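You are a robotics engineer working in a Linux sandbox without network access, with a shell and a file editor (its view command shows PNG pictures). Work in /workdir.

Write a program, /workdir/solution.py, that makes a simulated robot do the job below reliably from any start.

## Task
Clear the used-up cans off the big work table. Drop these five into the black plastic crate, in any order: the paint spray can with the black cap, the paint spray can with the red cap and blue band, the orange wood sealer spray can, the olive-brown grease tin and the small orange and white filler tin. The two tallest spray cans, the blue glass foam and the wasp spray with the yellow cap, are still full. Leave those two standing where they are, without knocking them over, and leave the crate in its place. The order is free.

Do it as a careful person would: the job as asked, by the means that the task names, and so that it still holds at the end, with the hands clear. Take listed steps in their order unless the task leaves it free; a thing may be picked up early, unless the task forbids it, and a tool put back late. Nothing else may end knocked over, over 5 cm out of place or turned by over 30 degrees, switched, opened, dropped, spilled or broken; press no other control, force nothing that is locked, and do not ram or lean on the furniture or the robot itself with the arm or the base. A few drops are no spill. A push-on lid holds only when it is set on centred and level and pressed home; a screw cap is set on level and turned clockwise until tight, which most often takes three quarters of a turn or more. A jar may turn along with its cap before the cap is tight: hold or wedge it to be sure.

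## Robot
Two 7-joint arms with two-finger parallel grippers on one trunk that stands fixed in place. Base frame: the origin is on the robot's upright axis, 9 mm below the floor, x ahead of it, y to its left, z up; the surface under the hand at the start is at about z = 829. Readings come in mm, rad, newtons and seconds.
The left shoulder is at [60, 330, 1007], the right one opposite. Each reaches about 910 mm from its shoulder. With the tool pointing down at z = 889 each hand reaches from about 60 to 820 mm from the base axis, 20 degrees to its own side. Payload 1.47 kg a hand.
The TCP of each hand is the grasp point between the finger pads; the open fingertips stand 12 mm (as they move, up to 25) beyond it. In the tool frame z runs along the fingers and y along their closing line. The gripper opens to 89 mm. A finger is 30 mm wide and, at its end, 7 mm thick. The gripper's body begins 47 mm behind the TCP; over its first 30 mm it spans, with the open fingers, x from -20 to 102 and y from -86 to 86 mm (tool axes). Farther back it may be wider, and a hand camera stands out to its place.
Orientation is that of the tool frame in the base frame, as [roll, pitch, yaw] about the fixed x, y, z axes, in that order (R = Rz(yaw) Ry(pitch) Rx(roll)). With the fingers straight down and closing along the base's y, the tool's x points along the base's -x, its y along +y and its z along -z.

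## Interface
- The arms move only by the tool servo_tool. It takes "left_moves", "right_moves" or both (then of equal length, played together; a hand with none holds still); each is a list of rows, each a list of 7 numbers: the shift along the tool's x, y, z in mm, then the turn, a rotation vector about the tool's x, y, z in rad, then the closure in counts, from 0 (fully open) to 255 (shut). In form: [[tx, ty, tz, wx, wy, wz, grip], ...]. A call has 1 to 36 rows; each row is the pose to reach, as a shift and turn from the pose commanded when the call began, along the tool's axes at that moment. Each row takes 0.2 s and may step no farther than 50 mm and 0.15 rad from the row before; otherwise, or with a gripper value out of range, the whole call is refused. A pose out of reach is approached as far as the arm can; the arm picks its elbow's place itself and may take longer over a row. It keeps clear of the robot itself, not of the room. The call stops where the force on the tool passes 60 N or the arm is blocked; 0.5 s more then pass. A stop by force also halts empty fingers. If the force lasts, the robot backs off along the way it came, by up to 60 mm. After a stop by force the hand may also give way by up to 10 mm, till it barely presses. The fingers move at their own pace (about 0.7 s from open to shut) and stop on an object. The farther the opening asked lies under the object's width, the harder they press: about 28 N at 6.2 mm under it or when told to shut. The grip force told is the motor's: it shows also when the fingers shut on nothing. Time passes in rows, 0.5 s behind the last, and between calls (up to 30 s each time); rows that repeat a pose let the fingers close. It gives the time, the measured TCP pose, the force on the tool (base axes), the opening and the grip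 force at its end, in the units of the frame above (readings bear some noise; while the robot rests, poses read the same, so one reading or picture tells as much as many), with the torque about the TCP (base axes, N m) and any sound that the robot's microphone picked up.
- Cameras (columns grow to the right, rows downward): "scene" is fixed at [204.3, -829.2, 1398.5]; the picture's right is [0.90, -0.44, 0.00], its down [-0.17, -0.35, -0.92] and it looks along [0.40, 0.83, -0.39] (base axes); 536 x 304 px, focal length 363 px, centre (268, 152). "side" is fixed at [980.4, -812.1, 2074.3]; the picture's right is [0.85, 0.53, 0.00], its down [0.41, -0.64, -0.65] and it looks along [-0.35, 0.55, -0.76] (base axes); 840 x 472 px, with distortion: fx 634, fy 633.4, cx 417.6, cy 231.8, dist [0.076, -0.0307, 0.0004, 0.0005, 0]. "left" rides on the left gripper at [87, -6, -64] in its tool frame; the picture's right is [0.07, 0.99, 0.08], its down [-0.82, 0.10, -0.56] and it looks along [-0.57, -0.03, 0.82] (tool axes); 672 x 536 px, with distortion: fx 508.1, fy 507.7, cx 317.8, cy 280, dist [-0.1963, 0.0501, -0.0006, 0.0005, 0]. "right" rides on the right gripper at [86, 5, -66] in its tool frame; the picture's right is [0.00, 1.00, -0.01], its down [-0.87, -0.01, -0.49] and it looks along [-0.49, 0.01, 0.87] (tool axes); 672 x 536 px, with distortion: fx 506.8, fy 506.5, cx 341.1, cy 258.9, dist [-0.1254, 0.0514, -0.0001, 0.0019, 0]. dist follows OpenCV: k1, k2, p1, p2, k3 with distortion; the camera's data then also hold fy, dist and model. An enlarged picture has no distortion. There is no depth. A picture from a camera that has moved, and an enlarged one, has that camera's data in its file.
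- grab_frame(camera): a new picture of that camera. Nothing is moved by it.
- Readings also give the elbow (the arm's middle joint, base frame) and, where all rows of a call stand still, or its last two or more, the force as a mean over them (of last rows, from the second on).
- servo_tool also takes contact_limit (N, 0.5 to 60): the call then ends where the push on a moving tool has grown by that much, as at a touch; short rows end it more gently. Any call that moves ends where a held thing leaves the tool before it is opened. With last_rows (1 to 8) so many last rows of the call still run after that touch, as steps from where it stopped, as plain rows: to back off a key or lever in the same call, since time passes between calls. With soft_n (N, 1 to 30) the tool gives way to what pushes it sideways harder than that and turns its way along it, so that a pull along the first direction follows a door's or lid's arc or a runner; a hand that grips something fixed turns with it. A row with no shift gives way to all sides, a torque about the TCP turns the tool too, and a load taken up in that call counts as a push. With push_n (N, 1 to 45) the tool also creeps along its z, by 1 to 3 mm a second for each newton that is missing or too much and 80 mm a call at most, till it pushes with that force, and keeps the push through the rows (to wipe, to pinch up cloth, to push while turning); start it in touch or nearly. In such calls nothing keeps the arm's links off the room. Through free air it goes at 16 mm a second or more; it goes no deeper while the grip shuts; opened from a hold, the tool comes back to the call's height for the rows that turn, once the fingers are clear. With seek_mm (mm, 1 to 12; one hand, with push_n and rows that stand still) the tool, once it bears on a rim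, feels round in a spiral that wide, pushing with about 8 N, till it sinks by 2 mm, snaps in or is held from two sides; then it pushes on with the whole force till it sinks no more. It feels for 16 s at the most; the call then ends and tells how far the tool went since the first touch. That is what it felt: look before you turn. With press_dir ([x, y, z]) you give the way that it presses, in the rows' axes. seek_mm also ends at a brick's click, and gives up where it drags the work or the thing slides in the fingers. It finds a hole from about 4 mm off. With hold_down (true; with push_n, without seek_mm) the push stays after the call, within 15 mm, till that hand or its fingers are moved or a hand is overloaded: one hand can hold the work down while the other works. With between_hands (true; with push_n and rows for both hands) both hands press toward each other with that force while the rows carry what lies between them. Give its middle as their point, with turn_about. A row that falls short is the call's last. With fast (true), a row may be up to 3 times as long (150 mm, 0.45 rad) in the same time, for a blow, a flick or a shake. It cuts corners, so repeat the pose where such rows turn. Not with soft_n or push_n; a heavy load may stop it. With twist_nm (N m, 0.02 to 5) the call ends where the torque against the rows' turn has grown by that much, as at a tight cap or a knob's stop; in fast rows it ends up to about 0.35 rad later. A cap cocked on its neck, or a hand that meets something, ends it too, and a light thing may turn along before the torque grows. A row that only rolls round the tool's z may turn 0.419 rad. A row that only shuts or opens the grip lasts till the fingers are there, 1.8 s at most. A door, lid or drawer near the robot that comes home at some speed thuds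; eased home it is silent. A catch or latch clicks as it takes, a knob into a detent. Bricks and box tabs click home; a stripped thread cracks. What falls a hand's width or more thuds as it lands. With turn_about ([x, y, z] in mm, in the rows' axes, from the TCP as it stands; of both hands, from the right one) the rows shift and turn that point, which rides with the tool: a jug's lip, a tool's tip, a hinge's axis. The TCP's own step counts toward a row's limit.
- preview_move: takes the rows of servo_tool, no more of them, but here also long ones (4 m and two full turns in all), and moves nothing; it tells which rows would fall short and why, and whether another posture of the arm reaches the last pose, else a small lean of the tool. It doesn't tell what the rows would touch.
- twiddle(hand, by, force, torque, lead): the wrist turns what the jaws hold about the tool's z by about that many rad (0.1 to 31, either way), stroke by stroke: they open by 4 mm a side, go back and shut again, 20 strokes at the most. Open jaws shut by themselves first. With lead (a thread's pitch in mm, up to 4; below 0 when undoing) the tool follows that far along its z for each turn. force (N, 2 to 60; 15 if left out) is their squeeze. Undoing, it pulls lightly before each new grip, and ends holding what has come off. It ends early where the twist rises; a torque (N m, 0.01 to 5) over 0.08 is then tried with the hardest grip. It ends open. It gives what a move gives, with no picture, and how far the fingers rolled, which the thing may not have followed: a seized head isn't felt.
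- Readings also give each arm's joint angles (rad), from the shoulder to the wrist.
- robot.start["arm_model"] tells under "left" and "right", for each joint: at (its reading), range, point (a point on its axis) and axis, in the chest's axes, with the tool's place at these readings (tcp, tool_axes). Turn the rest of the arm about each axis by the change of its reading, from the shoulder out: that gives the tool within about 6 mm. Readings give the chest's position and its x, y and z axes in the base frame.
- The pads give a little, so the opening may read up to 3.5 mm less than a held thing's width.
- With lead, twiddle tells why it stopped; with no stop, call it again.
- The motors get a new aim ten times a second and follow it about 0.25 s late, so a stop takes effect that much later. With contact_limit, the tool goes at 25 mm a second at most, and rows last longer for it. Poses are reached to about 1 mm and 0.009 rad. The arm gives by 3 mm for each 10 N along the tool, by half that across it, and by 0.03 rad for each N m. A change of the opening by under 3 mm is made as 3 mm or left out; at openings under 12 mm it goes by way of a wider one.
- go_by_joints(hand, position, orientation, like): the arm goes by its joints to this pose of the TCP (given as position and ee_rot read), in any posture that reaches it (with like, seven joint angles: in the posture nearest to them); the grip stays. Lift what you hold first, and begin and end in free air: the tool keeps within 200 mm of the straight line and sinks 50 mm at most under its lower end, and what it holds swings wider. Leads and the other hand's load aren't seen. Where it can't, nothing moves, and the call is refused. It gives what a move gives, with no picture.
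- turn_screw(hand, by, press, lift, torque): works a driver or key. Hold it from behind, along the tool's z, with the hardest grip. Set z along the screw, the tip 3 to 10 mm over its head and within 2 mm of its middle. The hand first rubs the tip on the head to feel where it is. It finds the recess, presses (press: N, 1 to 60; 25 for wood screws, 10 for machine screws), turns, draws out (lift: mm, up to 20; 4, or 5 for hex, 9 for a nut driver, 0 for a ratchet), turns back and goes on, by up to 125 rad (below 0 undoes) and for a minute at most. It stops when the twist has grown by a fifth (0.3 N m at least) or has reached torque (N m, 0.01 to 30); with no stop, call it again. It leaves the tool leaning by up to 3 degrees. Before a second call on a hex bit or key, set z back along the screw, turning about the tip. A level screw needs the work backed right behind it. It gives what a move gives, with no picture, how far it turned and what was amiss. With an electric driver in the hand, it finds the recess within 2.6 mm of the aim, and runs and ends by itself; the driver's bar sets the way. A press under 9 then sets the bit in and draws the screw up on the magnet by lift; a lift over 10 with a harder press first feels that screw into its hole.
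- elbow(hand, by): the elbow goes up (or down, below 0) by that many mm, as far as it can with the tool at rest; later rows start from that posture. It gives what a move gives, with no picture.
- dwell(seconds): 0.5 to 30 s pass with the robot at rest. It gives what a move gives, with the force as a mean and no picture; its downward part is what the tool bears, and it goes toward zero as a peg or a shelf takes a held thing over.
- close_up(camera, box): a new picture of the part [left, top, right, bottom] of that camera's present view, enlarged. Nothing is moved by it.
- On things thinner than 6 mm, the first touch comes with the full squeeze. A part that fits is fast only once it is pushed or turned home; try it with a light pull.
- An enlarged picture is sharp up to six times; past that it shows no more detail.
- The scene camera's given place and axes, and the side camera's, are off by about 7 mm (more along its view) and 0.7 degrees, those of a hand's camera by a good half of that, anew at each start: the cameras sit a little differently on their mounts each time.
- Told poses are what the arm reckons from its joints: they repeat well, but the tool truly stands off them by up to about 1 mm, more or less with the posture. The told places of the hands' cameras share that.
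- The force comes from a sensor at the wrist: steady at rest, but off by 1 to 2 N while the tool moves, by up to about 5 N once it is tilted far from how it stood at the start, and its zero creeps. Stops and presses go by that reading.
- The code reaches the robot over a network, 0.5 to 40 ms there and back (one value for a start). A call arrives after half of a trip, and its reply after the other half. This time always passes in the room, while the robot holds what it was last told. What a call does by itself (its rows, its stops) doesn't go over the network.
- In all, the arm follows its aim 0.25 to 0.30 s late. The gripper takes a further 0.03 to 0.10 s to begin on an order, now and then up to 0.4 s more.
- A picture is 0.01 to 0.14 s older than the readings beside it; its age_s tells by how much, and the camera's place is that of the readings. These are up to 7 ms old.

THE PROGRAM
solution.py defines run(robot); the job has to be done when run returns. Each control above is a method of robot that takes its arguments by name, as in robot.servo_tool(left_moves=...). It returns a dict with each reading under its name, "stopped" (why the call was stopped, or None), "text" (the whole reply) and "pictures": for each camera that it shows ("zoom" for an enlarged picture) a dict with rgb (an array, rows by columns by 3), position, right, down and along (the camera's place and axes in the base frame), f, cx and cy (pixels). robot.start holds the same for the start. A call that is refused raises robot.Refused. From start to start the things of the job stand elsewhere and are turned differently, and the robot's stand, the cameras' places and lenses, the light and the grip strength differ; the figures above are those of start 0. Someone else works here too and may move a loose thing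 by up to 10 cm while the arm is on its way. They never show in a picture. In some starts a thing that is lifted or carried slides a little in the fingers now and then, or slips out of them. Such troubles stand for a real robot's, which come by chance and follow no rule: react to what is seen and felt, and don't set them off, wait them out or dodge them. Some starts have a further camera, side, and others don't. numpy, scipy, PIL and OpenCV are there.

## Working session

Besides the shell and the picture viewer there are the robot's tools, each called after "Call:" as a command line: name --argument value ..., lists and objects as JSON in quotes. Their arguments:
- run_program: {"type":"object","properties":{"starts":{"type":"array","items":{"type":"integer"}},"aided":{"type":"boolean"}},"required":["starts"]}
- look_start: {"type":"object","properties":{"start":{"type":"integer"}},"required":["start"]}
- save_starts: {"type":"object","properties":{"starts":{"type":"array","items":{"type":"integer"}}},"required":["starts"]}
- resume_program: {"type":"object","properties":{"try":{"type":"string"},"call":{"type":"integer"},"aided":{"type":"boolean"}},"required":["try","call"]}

Start 0 reads:
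time_s: 0.0
left_position: [340.1, 194.0, 1227.4]
left_ee_rot: [-3.14, 0.0, -3.141]
left_ft_force: [0.0, 0.0, 0.0]
left_moment: [0.0, 0.0, 0.0]
left_finger_gap: 88.8
left_finger_force: 0.0
left_joint angles: [1.714, -0.654, -0.661, 1.639, -0.426, 2.011, -2.171]
left_elbow: [112.9, 470.1, 1265.1]
right_position: [382.9, -82.1, 1207.6]
right_ee_rot: [3.14, 0.002, -3.138]
right_ft_force: [0.0, 0.0, 0.0]
right_moment: [0.0, 0.0, 0.0]
right_finger_gap: 88.8
right_finger_force: 0.1
right_joint angles: [0.578, -0.134, 0.068, 1.487, 0.009, 1.787, -2.499]
right_elbow: [68.9, -319.8, 1303.9]
chest position: [-0.0, 0.1, 1007.1]
chest axes: [[1.0, 0.0002, 0.0], [-0.0002, 1.0, 0.0], [0.0, 0.0, 1.0]]
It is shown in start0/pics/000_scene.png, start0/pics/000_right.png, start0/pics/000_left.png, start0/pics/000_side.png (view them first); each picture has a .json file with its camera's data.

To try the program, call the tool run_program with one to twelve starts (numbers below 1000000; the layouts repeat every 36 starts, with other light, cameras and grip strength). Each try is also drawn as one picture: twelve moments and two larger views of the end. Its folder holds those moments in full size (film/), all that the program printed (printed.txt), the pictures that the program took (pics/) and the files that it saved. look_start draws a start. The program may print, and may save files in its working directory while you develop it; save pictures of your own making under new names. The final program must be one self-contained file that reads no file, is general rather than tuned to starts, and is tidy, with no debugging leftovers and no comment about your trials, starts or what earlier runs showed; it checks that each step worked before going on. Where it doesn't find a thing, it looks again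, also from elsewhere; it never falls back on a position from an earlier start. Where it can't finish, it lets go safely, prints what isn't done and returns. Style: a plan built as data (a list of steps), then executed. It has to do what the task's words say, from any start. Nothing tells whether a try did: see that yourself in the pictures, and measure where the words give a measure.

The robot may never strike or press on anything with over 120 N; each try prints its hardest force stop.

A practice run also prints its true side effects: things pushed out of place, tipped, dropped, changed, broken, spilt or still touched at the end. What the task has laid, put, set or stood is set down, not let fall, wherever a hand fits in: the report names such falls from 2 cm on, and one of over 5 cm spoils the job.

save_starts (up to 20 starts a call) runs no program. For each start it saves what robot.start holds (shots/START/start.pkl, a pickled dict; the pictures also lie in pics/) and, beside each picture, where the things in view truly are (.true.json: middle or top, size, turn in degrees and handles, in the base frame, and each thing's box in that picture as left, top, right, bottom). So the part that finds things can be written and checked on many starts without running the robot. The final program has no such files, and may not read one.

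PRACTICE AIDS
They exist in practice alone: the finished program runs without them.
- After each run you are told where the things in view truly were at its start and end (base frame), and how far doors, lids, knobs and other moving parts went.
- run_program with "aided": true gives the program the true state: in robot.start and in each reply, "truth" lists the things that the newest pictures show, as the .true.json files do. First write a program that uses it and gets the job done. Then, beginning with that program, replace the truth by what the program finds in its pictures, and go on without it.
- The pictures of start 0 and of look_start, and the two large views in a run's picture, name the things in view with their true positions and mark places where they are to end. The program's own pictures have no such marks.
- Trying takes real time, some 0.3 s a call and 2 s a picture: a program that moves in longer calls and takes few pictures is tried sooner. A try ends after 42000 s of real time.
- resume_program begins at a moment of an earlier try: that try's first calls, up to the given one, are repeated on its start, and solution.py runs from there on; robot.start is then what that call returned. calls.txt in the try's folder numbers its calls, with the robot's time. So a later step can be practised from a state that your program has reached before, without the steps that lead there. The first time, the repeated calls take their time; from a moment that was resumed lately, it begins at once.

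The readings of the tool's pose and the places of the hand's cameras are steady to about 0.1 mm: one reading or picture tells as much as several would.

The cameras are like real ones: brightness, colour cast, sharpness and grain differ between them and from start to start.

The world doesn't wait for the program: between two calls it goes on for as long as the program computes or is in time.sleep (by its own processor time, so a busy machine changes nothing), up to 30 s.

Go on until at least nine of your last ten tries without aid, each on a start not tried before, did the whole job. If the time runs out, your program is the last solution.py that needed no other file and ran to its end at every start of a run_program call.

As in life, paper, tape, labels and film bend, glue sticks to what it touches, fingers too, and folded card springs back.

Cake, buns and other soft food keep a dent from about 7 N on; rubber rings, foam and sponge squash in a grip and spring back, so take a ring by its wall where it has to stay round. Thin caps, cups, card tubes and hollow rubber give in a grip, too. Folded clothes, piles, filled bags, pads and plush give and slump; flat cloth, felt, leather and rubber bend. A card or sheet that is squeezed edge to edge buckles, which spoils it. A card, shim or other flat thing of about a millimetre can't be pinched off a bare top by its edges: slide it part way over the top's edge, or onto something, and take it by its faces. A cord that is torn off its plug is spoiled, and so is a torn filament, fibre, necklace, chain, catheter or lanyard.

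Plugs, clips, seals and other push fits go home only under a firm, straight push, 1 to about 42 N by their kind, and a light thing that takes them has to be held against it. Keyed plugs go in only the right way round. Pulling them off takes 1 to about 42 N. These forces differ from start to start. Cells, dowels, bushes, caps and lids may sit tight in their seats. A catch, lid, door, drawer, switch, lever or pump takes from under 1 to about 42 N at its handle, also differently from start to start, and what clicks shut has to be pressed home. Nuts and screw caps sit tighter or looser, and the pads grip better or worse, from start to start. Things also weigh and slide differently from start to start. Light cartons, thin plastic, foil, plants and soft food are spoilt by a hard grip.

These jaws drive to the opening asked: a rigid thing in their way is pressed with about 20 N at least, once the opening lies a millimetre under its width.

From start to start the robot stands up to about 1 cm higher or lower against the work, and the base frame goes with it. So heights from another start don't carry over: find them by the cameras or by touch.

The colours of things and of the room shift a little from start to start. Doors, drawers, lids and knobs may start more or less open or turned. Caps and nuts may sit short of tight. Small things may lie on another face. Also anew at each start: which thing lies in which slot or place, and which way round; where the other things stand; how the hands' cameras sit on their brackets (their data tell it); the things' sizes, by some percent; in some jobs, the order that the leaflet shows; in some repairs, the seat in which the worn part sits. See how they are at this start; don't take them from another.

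```bash
cd /workdir; ls -laR . | head -50; cat start0/pics/*.json; nproc; python3 -c "import cv2, scipy, numpy; print(cv2.__version__, scipy.__version__, numpy.__version__)"; pip list 2>/dev/null
```

```text
.:
total 16
drwxr-xr-x  4 agent agent 4096 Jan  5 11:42 .
drwxr-xr-x 22 root  root  4096 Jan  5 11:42 ..
drwxr-xr-x  2 agent agent 4096 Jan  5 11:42 pics
drwxr-xr-x  3 agent agent 4096 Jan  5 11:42 start0

./pics:
total 8
drwxr-xr-x 2 agent agent 4096 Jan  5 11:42 .
drwxr-xr-x 4 agent agent 4096 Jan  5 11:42 ..

./start0:
total 12
drwxr-xr-x 3 agent agent 4096 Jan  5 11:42 .
drwxr-xr-x 4 agent agent 4096 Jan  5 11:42 ..
drwxr-xr-x 2 agent agent 4096 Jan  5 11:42 pics

./start0/pics:
total 1868
drwxr-xr-x 2 agent agent   4096 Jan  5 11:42 .
drwxr-xr-x 3 agent agent   4096 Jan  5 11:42 ..
-rw-r--r-- 1 agent agent    277 Jan  1  1970 000_left.json
-rw-r--r-- 1 agent agent 537635 Jan  1  1970 000_left.png
-rw-r--r-- 1 agent agent    274 Jan  1  1970 000_right.json
-rw-r--r-- 1 agent agent 538128 Jan  1  1970 000_right.png
-rw-r--r-- 1 agent agent    197 Jan  1  1970 000_scene.json
-rw-r--r-- 1 agent agent 274190 Jan  1  1970 000_scene.png
-rw-r--r-- 1 agent agent    272 Jan  1  1970 000_side.json
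-rw-r--r-- 1 agent agent 530475 Jan  1  1970 000_side.png
{"position": [254.0, 188.9, 1291.8], "right": [-0.0669, 0.9945, -0.0802], "down": [0.8211, 0.1006, 0.5619], "along": [0.5669, -0.0282, -0.8233], "f": 508.1, "cx": 317.8, "cy": 280.0, "fy": 507.7, "dist": [-0.1963, 0.0501, -0.0006, 0.0005, 0], "model": "radial", "age_s": 0.054}{"position": [297.2, -77.4, 1272.9], "right": [-0.0047, 0.9999, 0.0151], "down": [0.8701, -0.0033, 0.493], "along": [0.493, 0.0155, -0.8699], "f": 506.8, "cx": 341.1, "cy": 258.9, "fy": 506.5, "dist": [-0.1254, 0.0514, -0.0001, 0.0019, 0], "model": "radial", "age_s": 0.026}{"position": [204.3, -829.2, 1398.5], "right": [0.8998, -0.4363, 0.0], "down": [-0.1692, -0.3488, -0.9218], "along": [0.4022, 0.8294, -0.3877], "f": 362.8, "cx": 268.0, "cy": 152.0, "age_s": 0.087}{"position": [980.4, -812.1, 2074.3], "right": [0.8458, 0.5335, 0.0], "down": [0.4068, -0.6449, -0.647], "along": [-0.3452, 0.5472, -0.7625], "f": 634.0, "cx": 417.6, "cy": 231.8, "fy": 633.4, "dist": [0.076, -0.0307, 0.0004, 0.0005, 0], "model": "radial", "age_s": 0.122}2
4.12.0 1.16.1 2.3.5
```

View /workdir/start0/pics/000_scene.png

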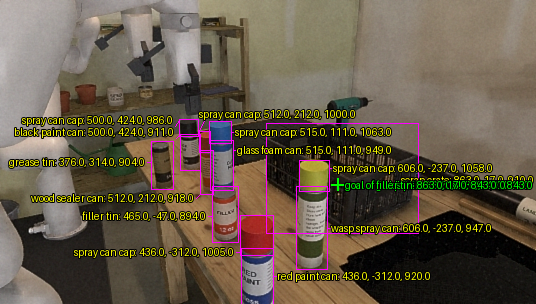

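View /workdir/start0/pics/000_side.png

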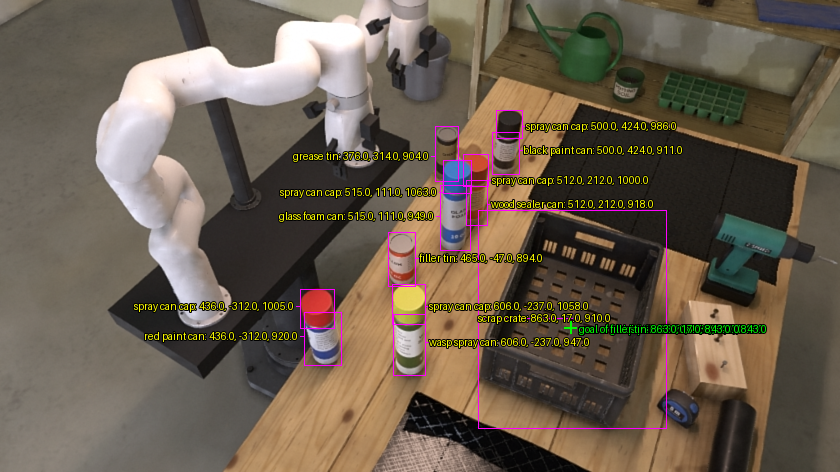

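View /workdir/start0/pics/000_left.png

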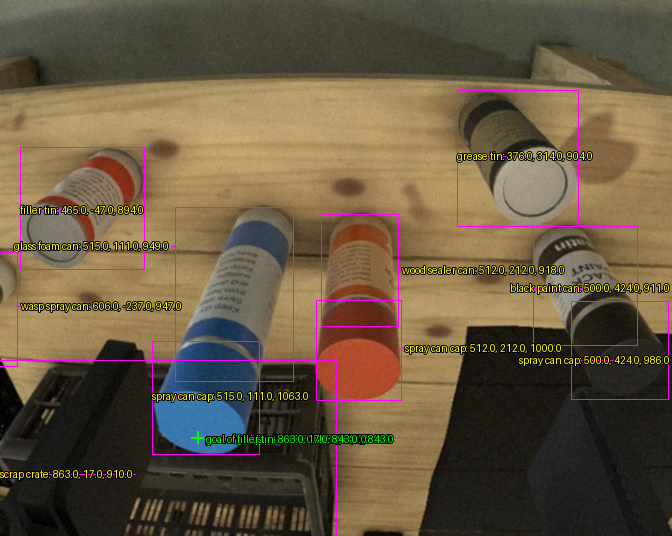

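View /workdir/start0/pics/000_right.png

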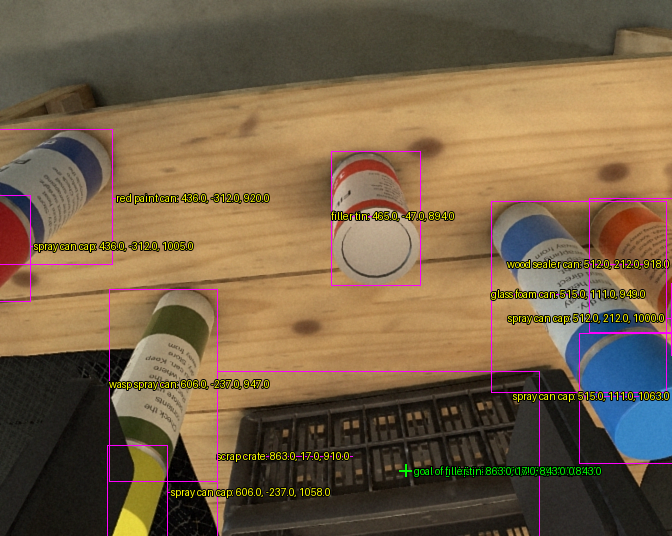

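Call:
save_starts --starts '[0,1,2,3,4,5,6,7,8,9,10,11,12,13,14,15,16,17,18,19]'

```text
shots/0: start.pkl, pics/000_scene.true.json, pics/000_right.true.json, pics/000_left.true.json, pics/000_side.true.json
shots/1: start.pkl, pics/000_scene.true.json, pics/000_right.true.json, pics/000_left.true.json, pics/000_side.true.json
shots/2: start.pkl, pics/000_scene.true.json, pics/000_right.true.json, pics/000_left.true.json, pics/000_side.true.json
shots/3: start.pkl, pics/000_scene.true.json, pics/000_right.true.json, pics/000_left.true.json, pics/000_side.true.json
shots/4: start.pkl, pics/000_scene.true.json, pics/000_right.true.json, pics/000_left.true.json, pics/000_side.true.json
shots/5: start.pkl, pics/000_scene.true.json, pics/000_right.true.json, pics/000_left.true.json, pics/000_side.true.json
shots/6: start.pkl, pics/000_scene.true.json, pics/000_right.true.json, pics/000_left.true.json, pics/000_side.true.json
shots/7: start.pkl, pics/000_scene.true.json, pics/000_right.true.json, pics/000_left.true.json, pics/000_side.true.json
shots/8: start.pkl, pics/000_scene.true.json, pics/000_right.true.json, pics/000_left.true.json, pics/000_side.true.json
shots/9: start.pkl, pics/000_scene.true.json, pics/000_right.true.json, pics/000_left.true.json, pics/000_side.true.json
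shots/10: start.pkl, pics/000_scene.true.json, pics/000_right.true.json, pics/000_left.true.json, pics/000_side.true.json
shots/11: start.pkl, pics/000_scene.true.json, pics/000_right.true.json, pics/000_left.true.json, pics/000_side.true.json
shots/12: start.pkl, pics/000_scene.true.json, pics/000_right.true.json, pics/000_left.true.json, pics/000_side.true.json
shots/13: start.pkl, pics/000_scene.true.json, pics/000_right.true.json, pics/000_left.true.json, pics/000_side.true.json
shots/14: start.pkl, pics/000_scene.true.json, pics/000_right.true.json, pics/000_left.true.json, pics/000_side.true.json
shots/15: start.pkl, pics/000_scene.true.json, pics/000_right.true.json, pics/000_left.true.json, pics/000_side.true.json
shots/16: start.pkl, pics/000_scene.true.json, pics/000_right.true.json, pics/000_left.true.json, pics/000_side.true.json
shots/17: start.pkl, pics/000_scene.true.json, pics/000_right.true.json, pics/000_left.true.json, pics/000_side.true.json
shots/18: start.pkl, pics/000_scene.true.json, pics/000_right.true.json, pics/000_left.true.json, pics/000_side.true.json
shots/19: start.pkl, pics/000_scene.true.json, pics/000_right.true.json, pics/000_left.true.json, pics/000_side.true.json
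```

```bash
cd /workdir; ls shots/*/pics | head -30; cat shots/0/pics/000_side.true.json; python3 -c "
import pickle
d=pickle.load(open('shots/0/start.pkl','rb'))
for k,v in d.items():
    if k=='pictures':
        for c,p in v.items(): print(c,{a:(b.shape if a=='rgb' else b) for a,b in p.items()})
    else: print(k,v)
"
```

```text
shots/0/pics:
000_left.json
000_left.png
000_left.true.json
000_right.json
000_right.png
000_right.true.json
000_scene.json
000_scene.png
000_scene.true.json
000_side.json
000_side.png
000_side.true.json

shots/1/pics:
000_left.json
000_left.png
000_left.true.json
000_right.json
000_right.png
000_right.true.json
000_scene.json
000_scene.png
000_scene.true.json
000_side.json
000_side.png
000_side.true.json

shots/10/pics:
000_left.json
{"time_s": 0.0, "things": [{"name": "black paint can", "centre": [500.0, 424.0, 911.0], "size": [62.0, 62.0, 165.0], "yaw": -78.0, "tilt": 0, "foot_top_z": [829.0, 993.0], "box": [492, 132, 519, 174]}, {"name": "scrap crate", "centre": [863.0, 17.0, 910.0], "size": [384.0, 288.0, 163.0], "yaw": -81.0, "tilt": 0, "foot_top_z": [829.0, 992.0], "handles": [[834.0, 201.0, 977.0], [891.0, -168.0, 977.0]], "box": [478, 210, 666, 428]}, {"name": "red paint can", "centre": [436.0, -312.0, 920.0], "size": [62.0, 62.0, 184.0], "yaw": -59.0, "tilt": 0, "foot_top_z": [829.0, 1012.0], "box": [304, 312, 341, 365]}, {"name": "wood sealer can", "centre": [512.0, 212.0, 918.0], "size": [62.0, 62.0, 179.0], "yaw": -173.0, "tilt": 0, "foot_top_z": [829.0, 1008.0], "box": [466, 180, 487, 225]}, {"name": "grease tin", "centre": [376.0, 314.0, 904.0], "size": [56.0, 56.0, 150.0], "yaw": 51.0, "tilt": 0, "foot_top_z": [829.0, 979.0], "box": [435, 126, 458, 181]}, {"name": "filler tin", "centre": [465.0, -47.0, 894.0], "size": [62.0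, 62.0, 130.0], "yaw": -12.0, "tilt": 0, "foot_top_z": [829.0, 959.0], "box": [388, 232, 415, 286]}, {"name": "glass foam can", "centre": [515.0, 111.0, 949.0], "size": [62.0, 62.0, 241.0], "yaw": 56.0, "tilt": 0, "foot_top_z": [829.0, 1070.0], "box": [440, 185, 470, 250]}, {"name": "wasp spray can", "centre": [606.0, -237.0, 947.0], "size": [62.0, 62.0, 237.0], "yaw": 111.0, "tilt": 0, "foot_top_z": [829.0, 1065.0], "box": [393, 314, 425, 375]}, {"name": "spray can cap", "centre": [515.0, 111.0, 1063.0], "size": [62.0, 62.0, 46.0], "yaw": 56.0, "tilt": 0, "foot_top_z": [1040.0, 1086.0], "box": [443, 160, 471, 193]}, {"name": "spray can cap", "centre": [512.0, 212.0, 1000.0], "size": [62.0, 62.0, 46.0], "yaw": -173.0, "tilt": 0, "foot_top_z": [977.0, 1023.0], "box": [463, 154, 488, 186]}, {"name": "spray can cap", "centre": [436.0, -312.0, 1005.0], "size": [62.0, 62.0, 46.0], "yaw": -59.0, "tilt": 0, "foot_top_z": [982.0, 1028.0], "box": [300, 289, 334, 328]}, {"name": "spray can cap", "centre": [606.0, -237.0, 1058.0], "size": [62.0, 62.0, 46.0], "yaw": 111.0, "tilt": 0, "foot_top_z": [1035.0, 1081.0], "box": [392, 284, 425, 324]}, {"name": "spray can cap", "centre": [500.0, 424.0, 986.0], "size": [62.0, 62.0, 46.0], "yaw": -78.0, "tilt": 0, "foot_top_z": [963.0, 1009.0], "box": [496, 110, 522, 138]}]}stopped None
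text time_s: 0.0
left_position: [340.1, 194.0, 1227.4]
left_ee_rot: [-3.14, 0.0, -3.141]
left_ft_force: [0.0, 0.0, 0.0]
left_moment: [0.0, 0.0, 0.0]
left_finger_gap: 88.8
left_finger_force: 0.0
left_joint angles: [1.714, -0.654, -0.661, 1.639, -0.426, 2.011, -2.171]
left_elbow: [112.9, 470.1, 1265.1]
right_position: [382.9, -82.1, 1207.6]
right_ee_rot: [3.14, 0.002, -3.138]
right_ft_force: [0.0, 0.0, 0.0]
right_moment: [0.0, 0.0, 0.0]
right_finger_gap: 88.8
right_finger_force: 0.1
right_joint angles: [0.578, -0.134, 0.068, 1.487, 0.009, 1.787, -2.499]
right_elbow: [68.9, -319.8, 1303.9]
chest position: [-0.0, 0.1, 1007.1]
chest axes: [[1.0, 0.0002, 0.0], [-0.0002, 1.0, 0.0], [0.0, 0.0, 1.0]]
time_s 0.0
left_position [340.1, 194.0, 1227.4]
left_ee_rot [-3.14, 0.0, -3.141]
left_ft_force [0.0, 0.0, 0.0]
left_moment [0.0, 0.0, 0.0]
left_finger_gap 88.8
left_finger_force 0.0
left_joint angles [1.714, -0.654, -0.661, 1.639, -0.426, 2.011, -2.171]
left_elbow [112.9, 470.1, 1265.1]
right_position [382.9, -82.1, 1207.6]
right_ee_rot [3.14, 0.002, -3.138]
right_ft_force [0.0, 0.0, 0.0]
right_moment [0.0, 0.0, 0.0]
right_finger_gap 88.8
right_finger_force 0.1
right_joint angles [0.578, -0.134, 0.068, 1.487, 0.009, 1.787, -2.499]
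right_elbow [68.9, -319.8, 1303.9]
chest position [-0.0, 0.1, 1007.1]
chest axes [[1.0, 0.0002, 0.0], [-0.0002, 1.0, 0.0], [0.0, 0.0, 1.0]]
scene {'position': array([ 204.3, -829.2, 1398.5]), 'right': array([ 0.8998, -0.4363,  0.    ]), 'down': array([-0.1692, -0.3488, -0.9218]), 'along': array([ 0.4022,  0.8294, -0.3877]), 'f': 362.8, 'cx': 268.0, 'cy': 152.0, 'age_s': 0.087, 'rgb': (304, 536, 3)}
right {'position': array([ 297.2,  -77.4, 1272.9]), 'right': array([-0.0047,  0.9999,  0.0151]), 'down': array([ 0.8701, -0.0033,  0.493 ]), 'along': array([ 0.493 ,  0.0155, -0.8699]), 'f': 506.8, 'cx': 341.1, 'cy': 258.9, 'fy': 506.5, 'dist': array([-1.254e-01,  5.140e-02, -1.000e-04,  1.900e-03,  0.000e+00]), 'model': 'radial', 'age_s': 0.026, 'rgb': (536, 672, 3)}
left {'position': array([ 254. ,  188.9, 1291.8]), 'right': array([-0.0669,  0.9945, -0.0802]), 'down': array([0.8211, 0.1006, 0.5619]), 'along': array([ 0.5669, -0.0282, -0.8233]), 'f': 508.1, 'cx': 317.8, 'cy': 280.0, 'fy': 507.7, 'dist': array([-0.1963,  0.0501, -0.0006,  0.0005,  0.    ]), 'model': 'radial', 'age_s': 0.054, 'rgb': (536, 672, 3)}
side {'position': array([ 980.4, -812.1, 2074.3]), 'right': array([0.8458, 0.5335, 0.    ]), 'down': array([ 0.4068, -0.6449, -0.647 ]), 'along': array([-0.3452,  0.5472, -0.7625]), 'f': 634.0, 'cx': 417.6, 'cy': 231.8, 'fy': 633.4, 'dist': array([ 0.076 , -0.0307,  0.0004,  0.0005,  0.    ]), 'model': 'radial', 'age_s': 0.122, 'rgb': (472, 840, 3)}
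arm_model {'left': {'at': [1.71409, -0.6552, -0.66148, 1.63869, -0.42534, 2.01044, -2.17119], 'range': [[-3.05433, 3.05433], [-2.02458, 2.05949], [-3.05433, 3.05433], [-0.05236, 3.15905], [-3.05433, 3.05433], [-1.65806, 3.10669], [-3.05433, 3.05433]], 'point': [[60.0, 330.0, 0.0], [60.0, 330.0, 0.0], [85.5, 506.7, 232.3], [112.7, 469.6, 257.6], [297.4, 256.9, 467.3], [297.4, 256.9, 467.3], [340.2, 194.1, 370.3]], 'axis': [[0.0, 0.0, -1.0], [0.9897, -0.1429, 0.0], [-0.0871, -0.6031, -0.7929], [0.8506, 0.3694, -0.3743], [-0.5115, 0.7463, -0.4258], [0.8252, 0.5649, -0.0011], [0.0008, 0.0009, 1.0]], 'slides': [False, False, False, False, False, False, False], 'tcp': [340.1, 193.9, 220.5], 'tool_axes': [[-1.0, 0.0, 0.0008], [0.0, 1.0, -0.0009], [-0.0008, -0.0009, -1.0]]}, 'right': {'at': [0.57753, -0.13491, 0.06737, 1.48754, 0.00942, 1.78669, -2.49844], 'range': [[-3.05433, 3.05433], [-2.02458, 2.05949], [-3.05433, 3.05433], [-0.05236, 3.15905], [-3.05433, 3.05433], [-1.65806, 3.10669], [-3.05433, 3.05433]], 'point': [[60.0, -330.0, 0.0], [60.0, -330.0, 0.0], [27.0, -351.5, 290.3], [68.6, -320.2, 297.4], [321.7, -128.4, 447.1], [321.7, -128.4, 447.1], [382.6, -82.5, 350.2]], 'axis': [[0.0, 0.0, 1.0], [-0.5459, 0.8378, 0.0], [-0.1127, -0.0734, 0.9909], [-0.6005, 0.7996, -0.009], [0.7795, 0.5879, 0.2161], [-0.6021, 0.7984, 0.0001], [0.0015, 0.0013, -1.0]], 'slides': [False, False, False, False, False, False, False], 'tcp': [382.8, -82.3, 200.4], 'tool_axes': [[-1.0, -0.0031, -0.0015], [-0.0031, 1.0, 0.0013], [0.0015, 0.0013, -1.0]]}}
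```

Call:
save_starts --starts '[20,21,22,23,24,25]'

```text
shots/20: start.pkl, pics/000_scene.true.json, pics/000_right.true.json, pics/000_left.true.json, pics/000_side.true.json
shots/21: start.pkl, pics/000_scene.true.json, pics/000_right.true.json, pics/000_left.true.json, pics/000_side.true.json
shots/22: start.pkl, pics/000_scene.true.json, pics/000_right.true.json, pics/000_left.true.json, pics/000_side.true.json
shots/23: start.pkl, pics/000_scene.true.json, pics/000_right.true.json, pics/000_left.true.json, pics/000_side.true.json
shots/24: start.pkl, pics/000_scene.true.json, pics/000_right.true.json, pics/000_left.true.json, pics/000_side.true.json
shots/25: start.pkl, pics/000_scene.true.json, pics/000_right.true.json, pics/000_left.true.json, pics/000_side.true.json
```

```bash
cd /workdir; mkdir -p dev; cat > dev/common.py <<'E'
import pickle, json, numpy as np
def load(s):
    d=pickle.load(open(f'/workdir/shots/{s}/start.pkl','rb'))
    T={}
    caps=[]
    import glob
    for f in sorted(glob.glob(f'/workdir/shots/{s}/pics/*.true.json')):
        for t in json.load(open(f))['things']:
            if t['name']=='spray can cap': caps.append(t)
            else: T[t['name']]=t
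    for n,t in T.items():
        t['top']=t['foot_top_z'][1]
        for c in caps:
            if np.hypot(c['centre'][0]-t['centre'][0],c['centre'][1]-t['centre'][1])<5: t['top']=c['foot_top_z'][1]; t['cap']=c
    return d,T
E
cat > dev/a.py <<'E'
from common import *
import cv2
for s in range(26):
    d,T=load(s)
    print('==',s,d['left_position'],d['right_position'],d['chest position'],'side' in d, d['scene']['position'], d['scene']['rgb'].shape, d['left']['rgb'].shape, d['left_ee_rot'], d['right_ee_rot'])
    for n,t in sorted(T.items()):
        print('   ',n,t['centre'][:2],t['size'],t['foot_top_z'][0],t['top']-t['foot_top_z'][0],t['yaw'],t.get('cap',{}).get('size'))
E
cd dev; python3 a.py
```

```text
Traceback (most recent call last):
  File "/workdir/dev/a.py", line 5, in <module>
    print('==',s,d['left_position'],d['right_position'],d['chest position'],'side' in d, d['scene']['position'], d['scene']['rgb'].shape, d['left']['rgb'].shape, d['left_ee_rot'], d['right_ee_rot'])
                                                                                         ~^^^^^^^^^
KeyError: 'scene'
```

```bash
cd /workdir/dev; cat > m.py <<'E'
from common import *
import cv2
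for cam in ['side','scene','left','right']:
    ims=[]
    for s in range(12):
        d,T=load(s)
        im=d[cam]['rgb']
        ims.append(cv2.resize(im,(600,int(600*(0.56 if cam in('side','scene') else .8)))))
    M=np.vstack([np.hstack(ims[i:i+3]) for i in range(0,12,3)])
    cv2.imwrite(f'm_{cam}.png',M[...,::-1])
E
python3 m.py
```

```text
Traceback (most recent call last):
  File "/workdir/dev/m.py", line 7, in <module>
    im=d[cam]['rgb']
       ~^^^^^
KeyError: 'side'
```

View /workdir/dev/m_side.png

```text
The path /workdir/dev/m_side.png does not exist. Please provide a valid path.
```

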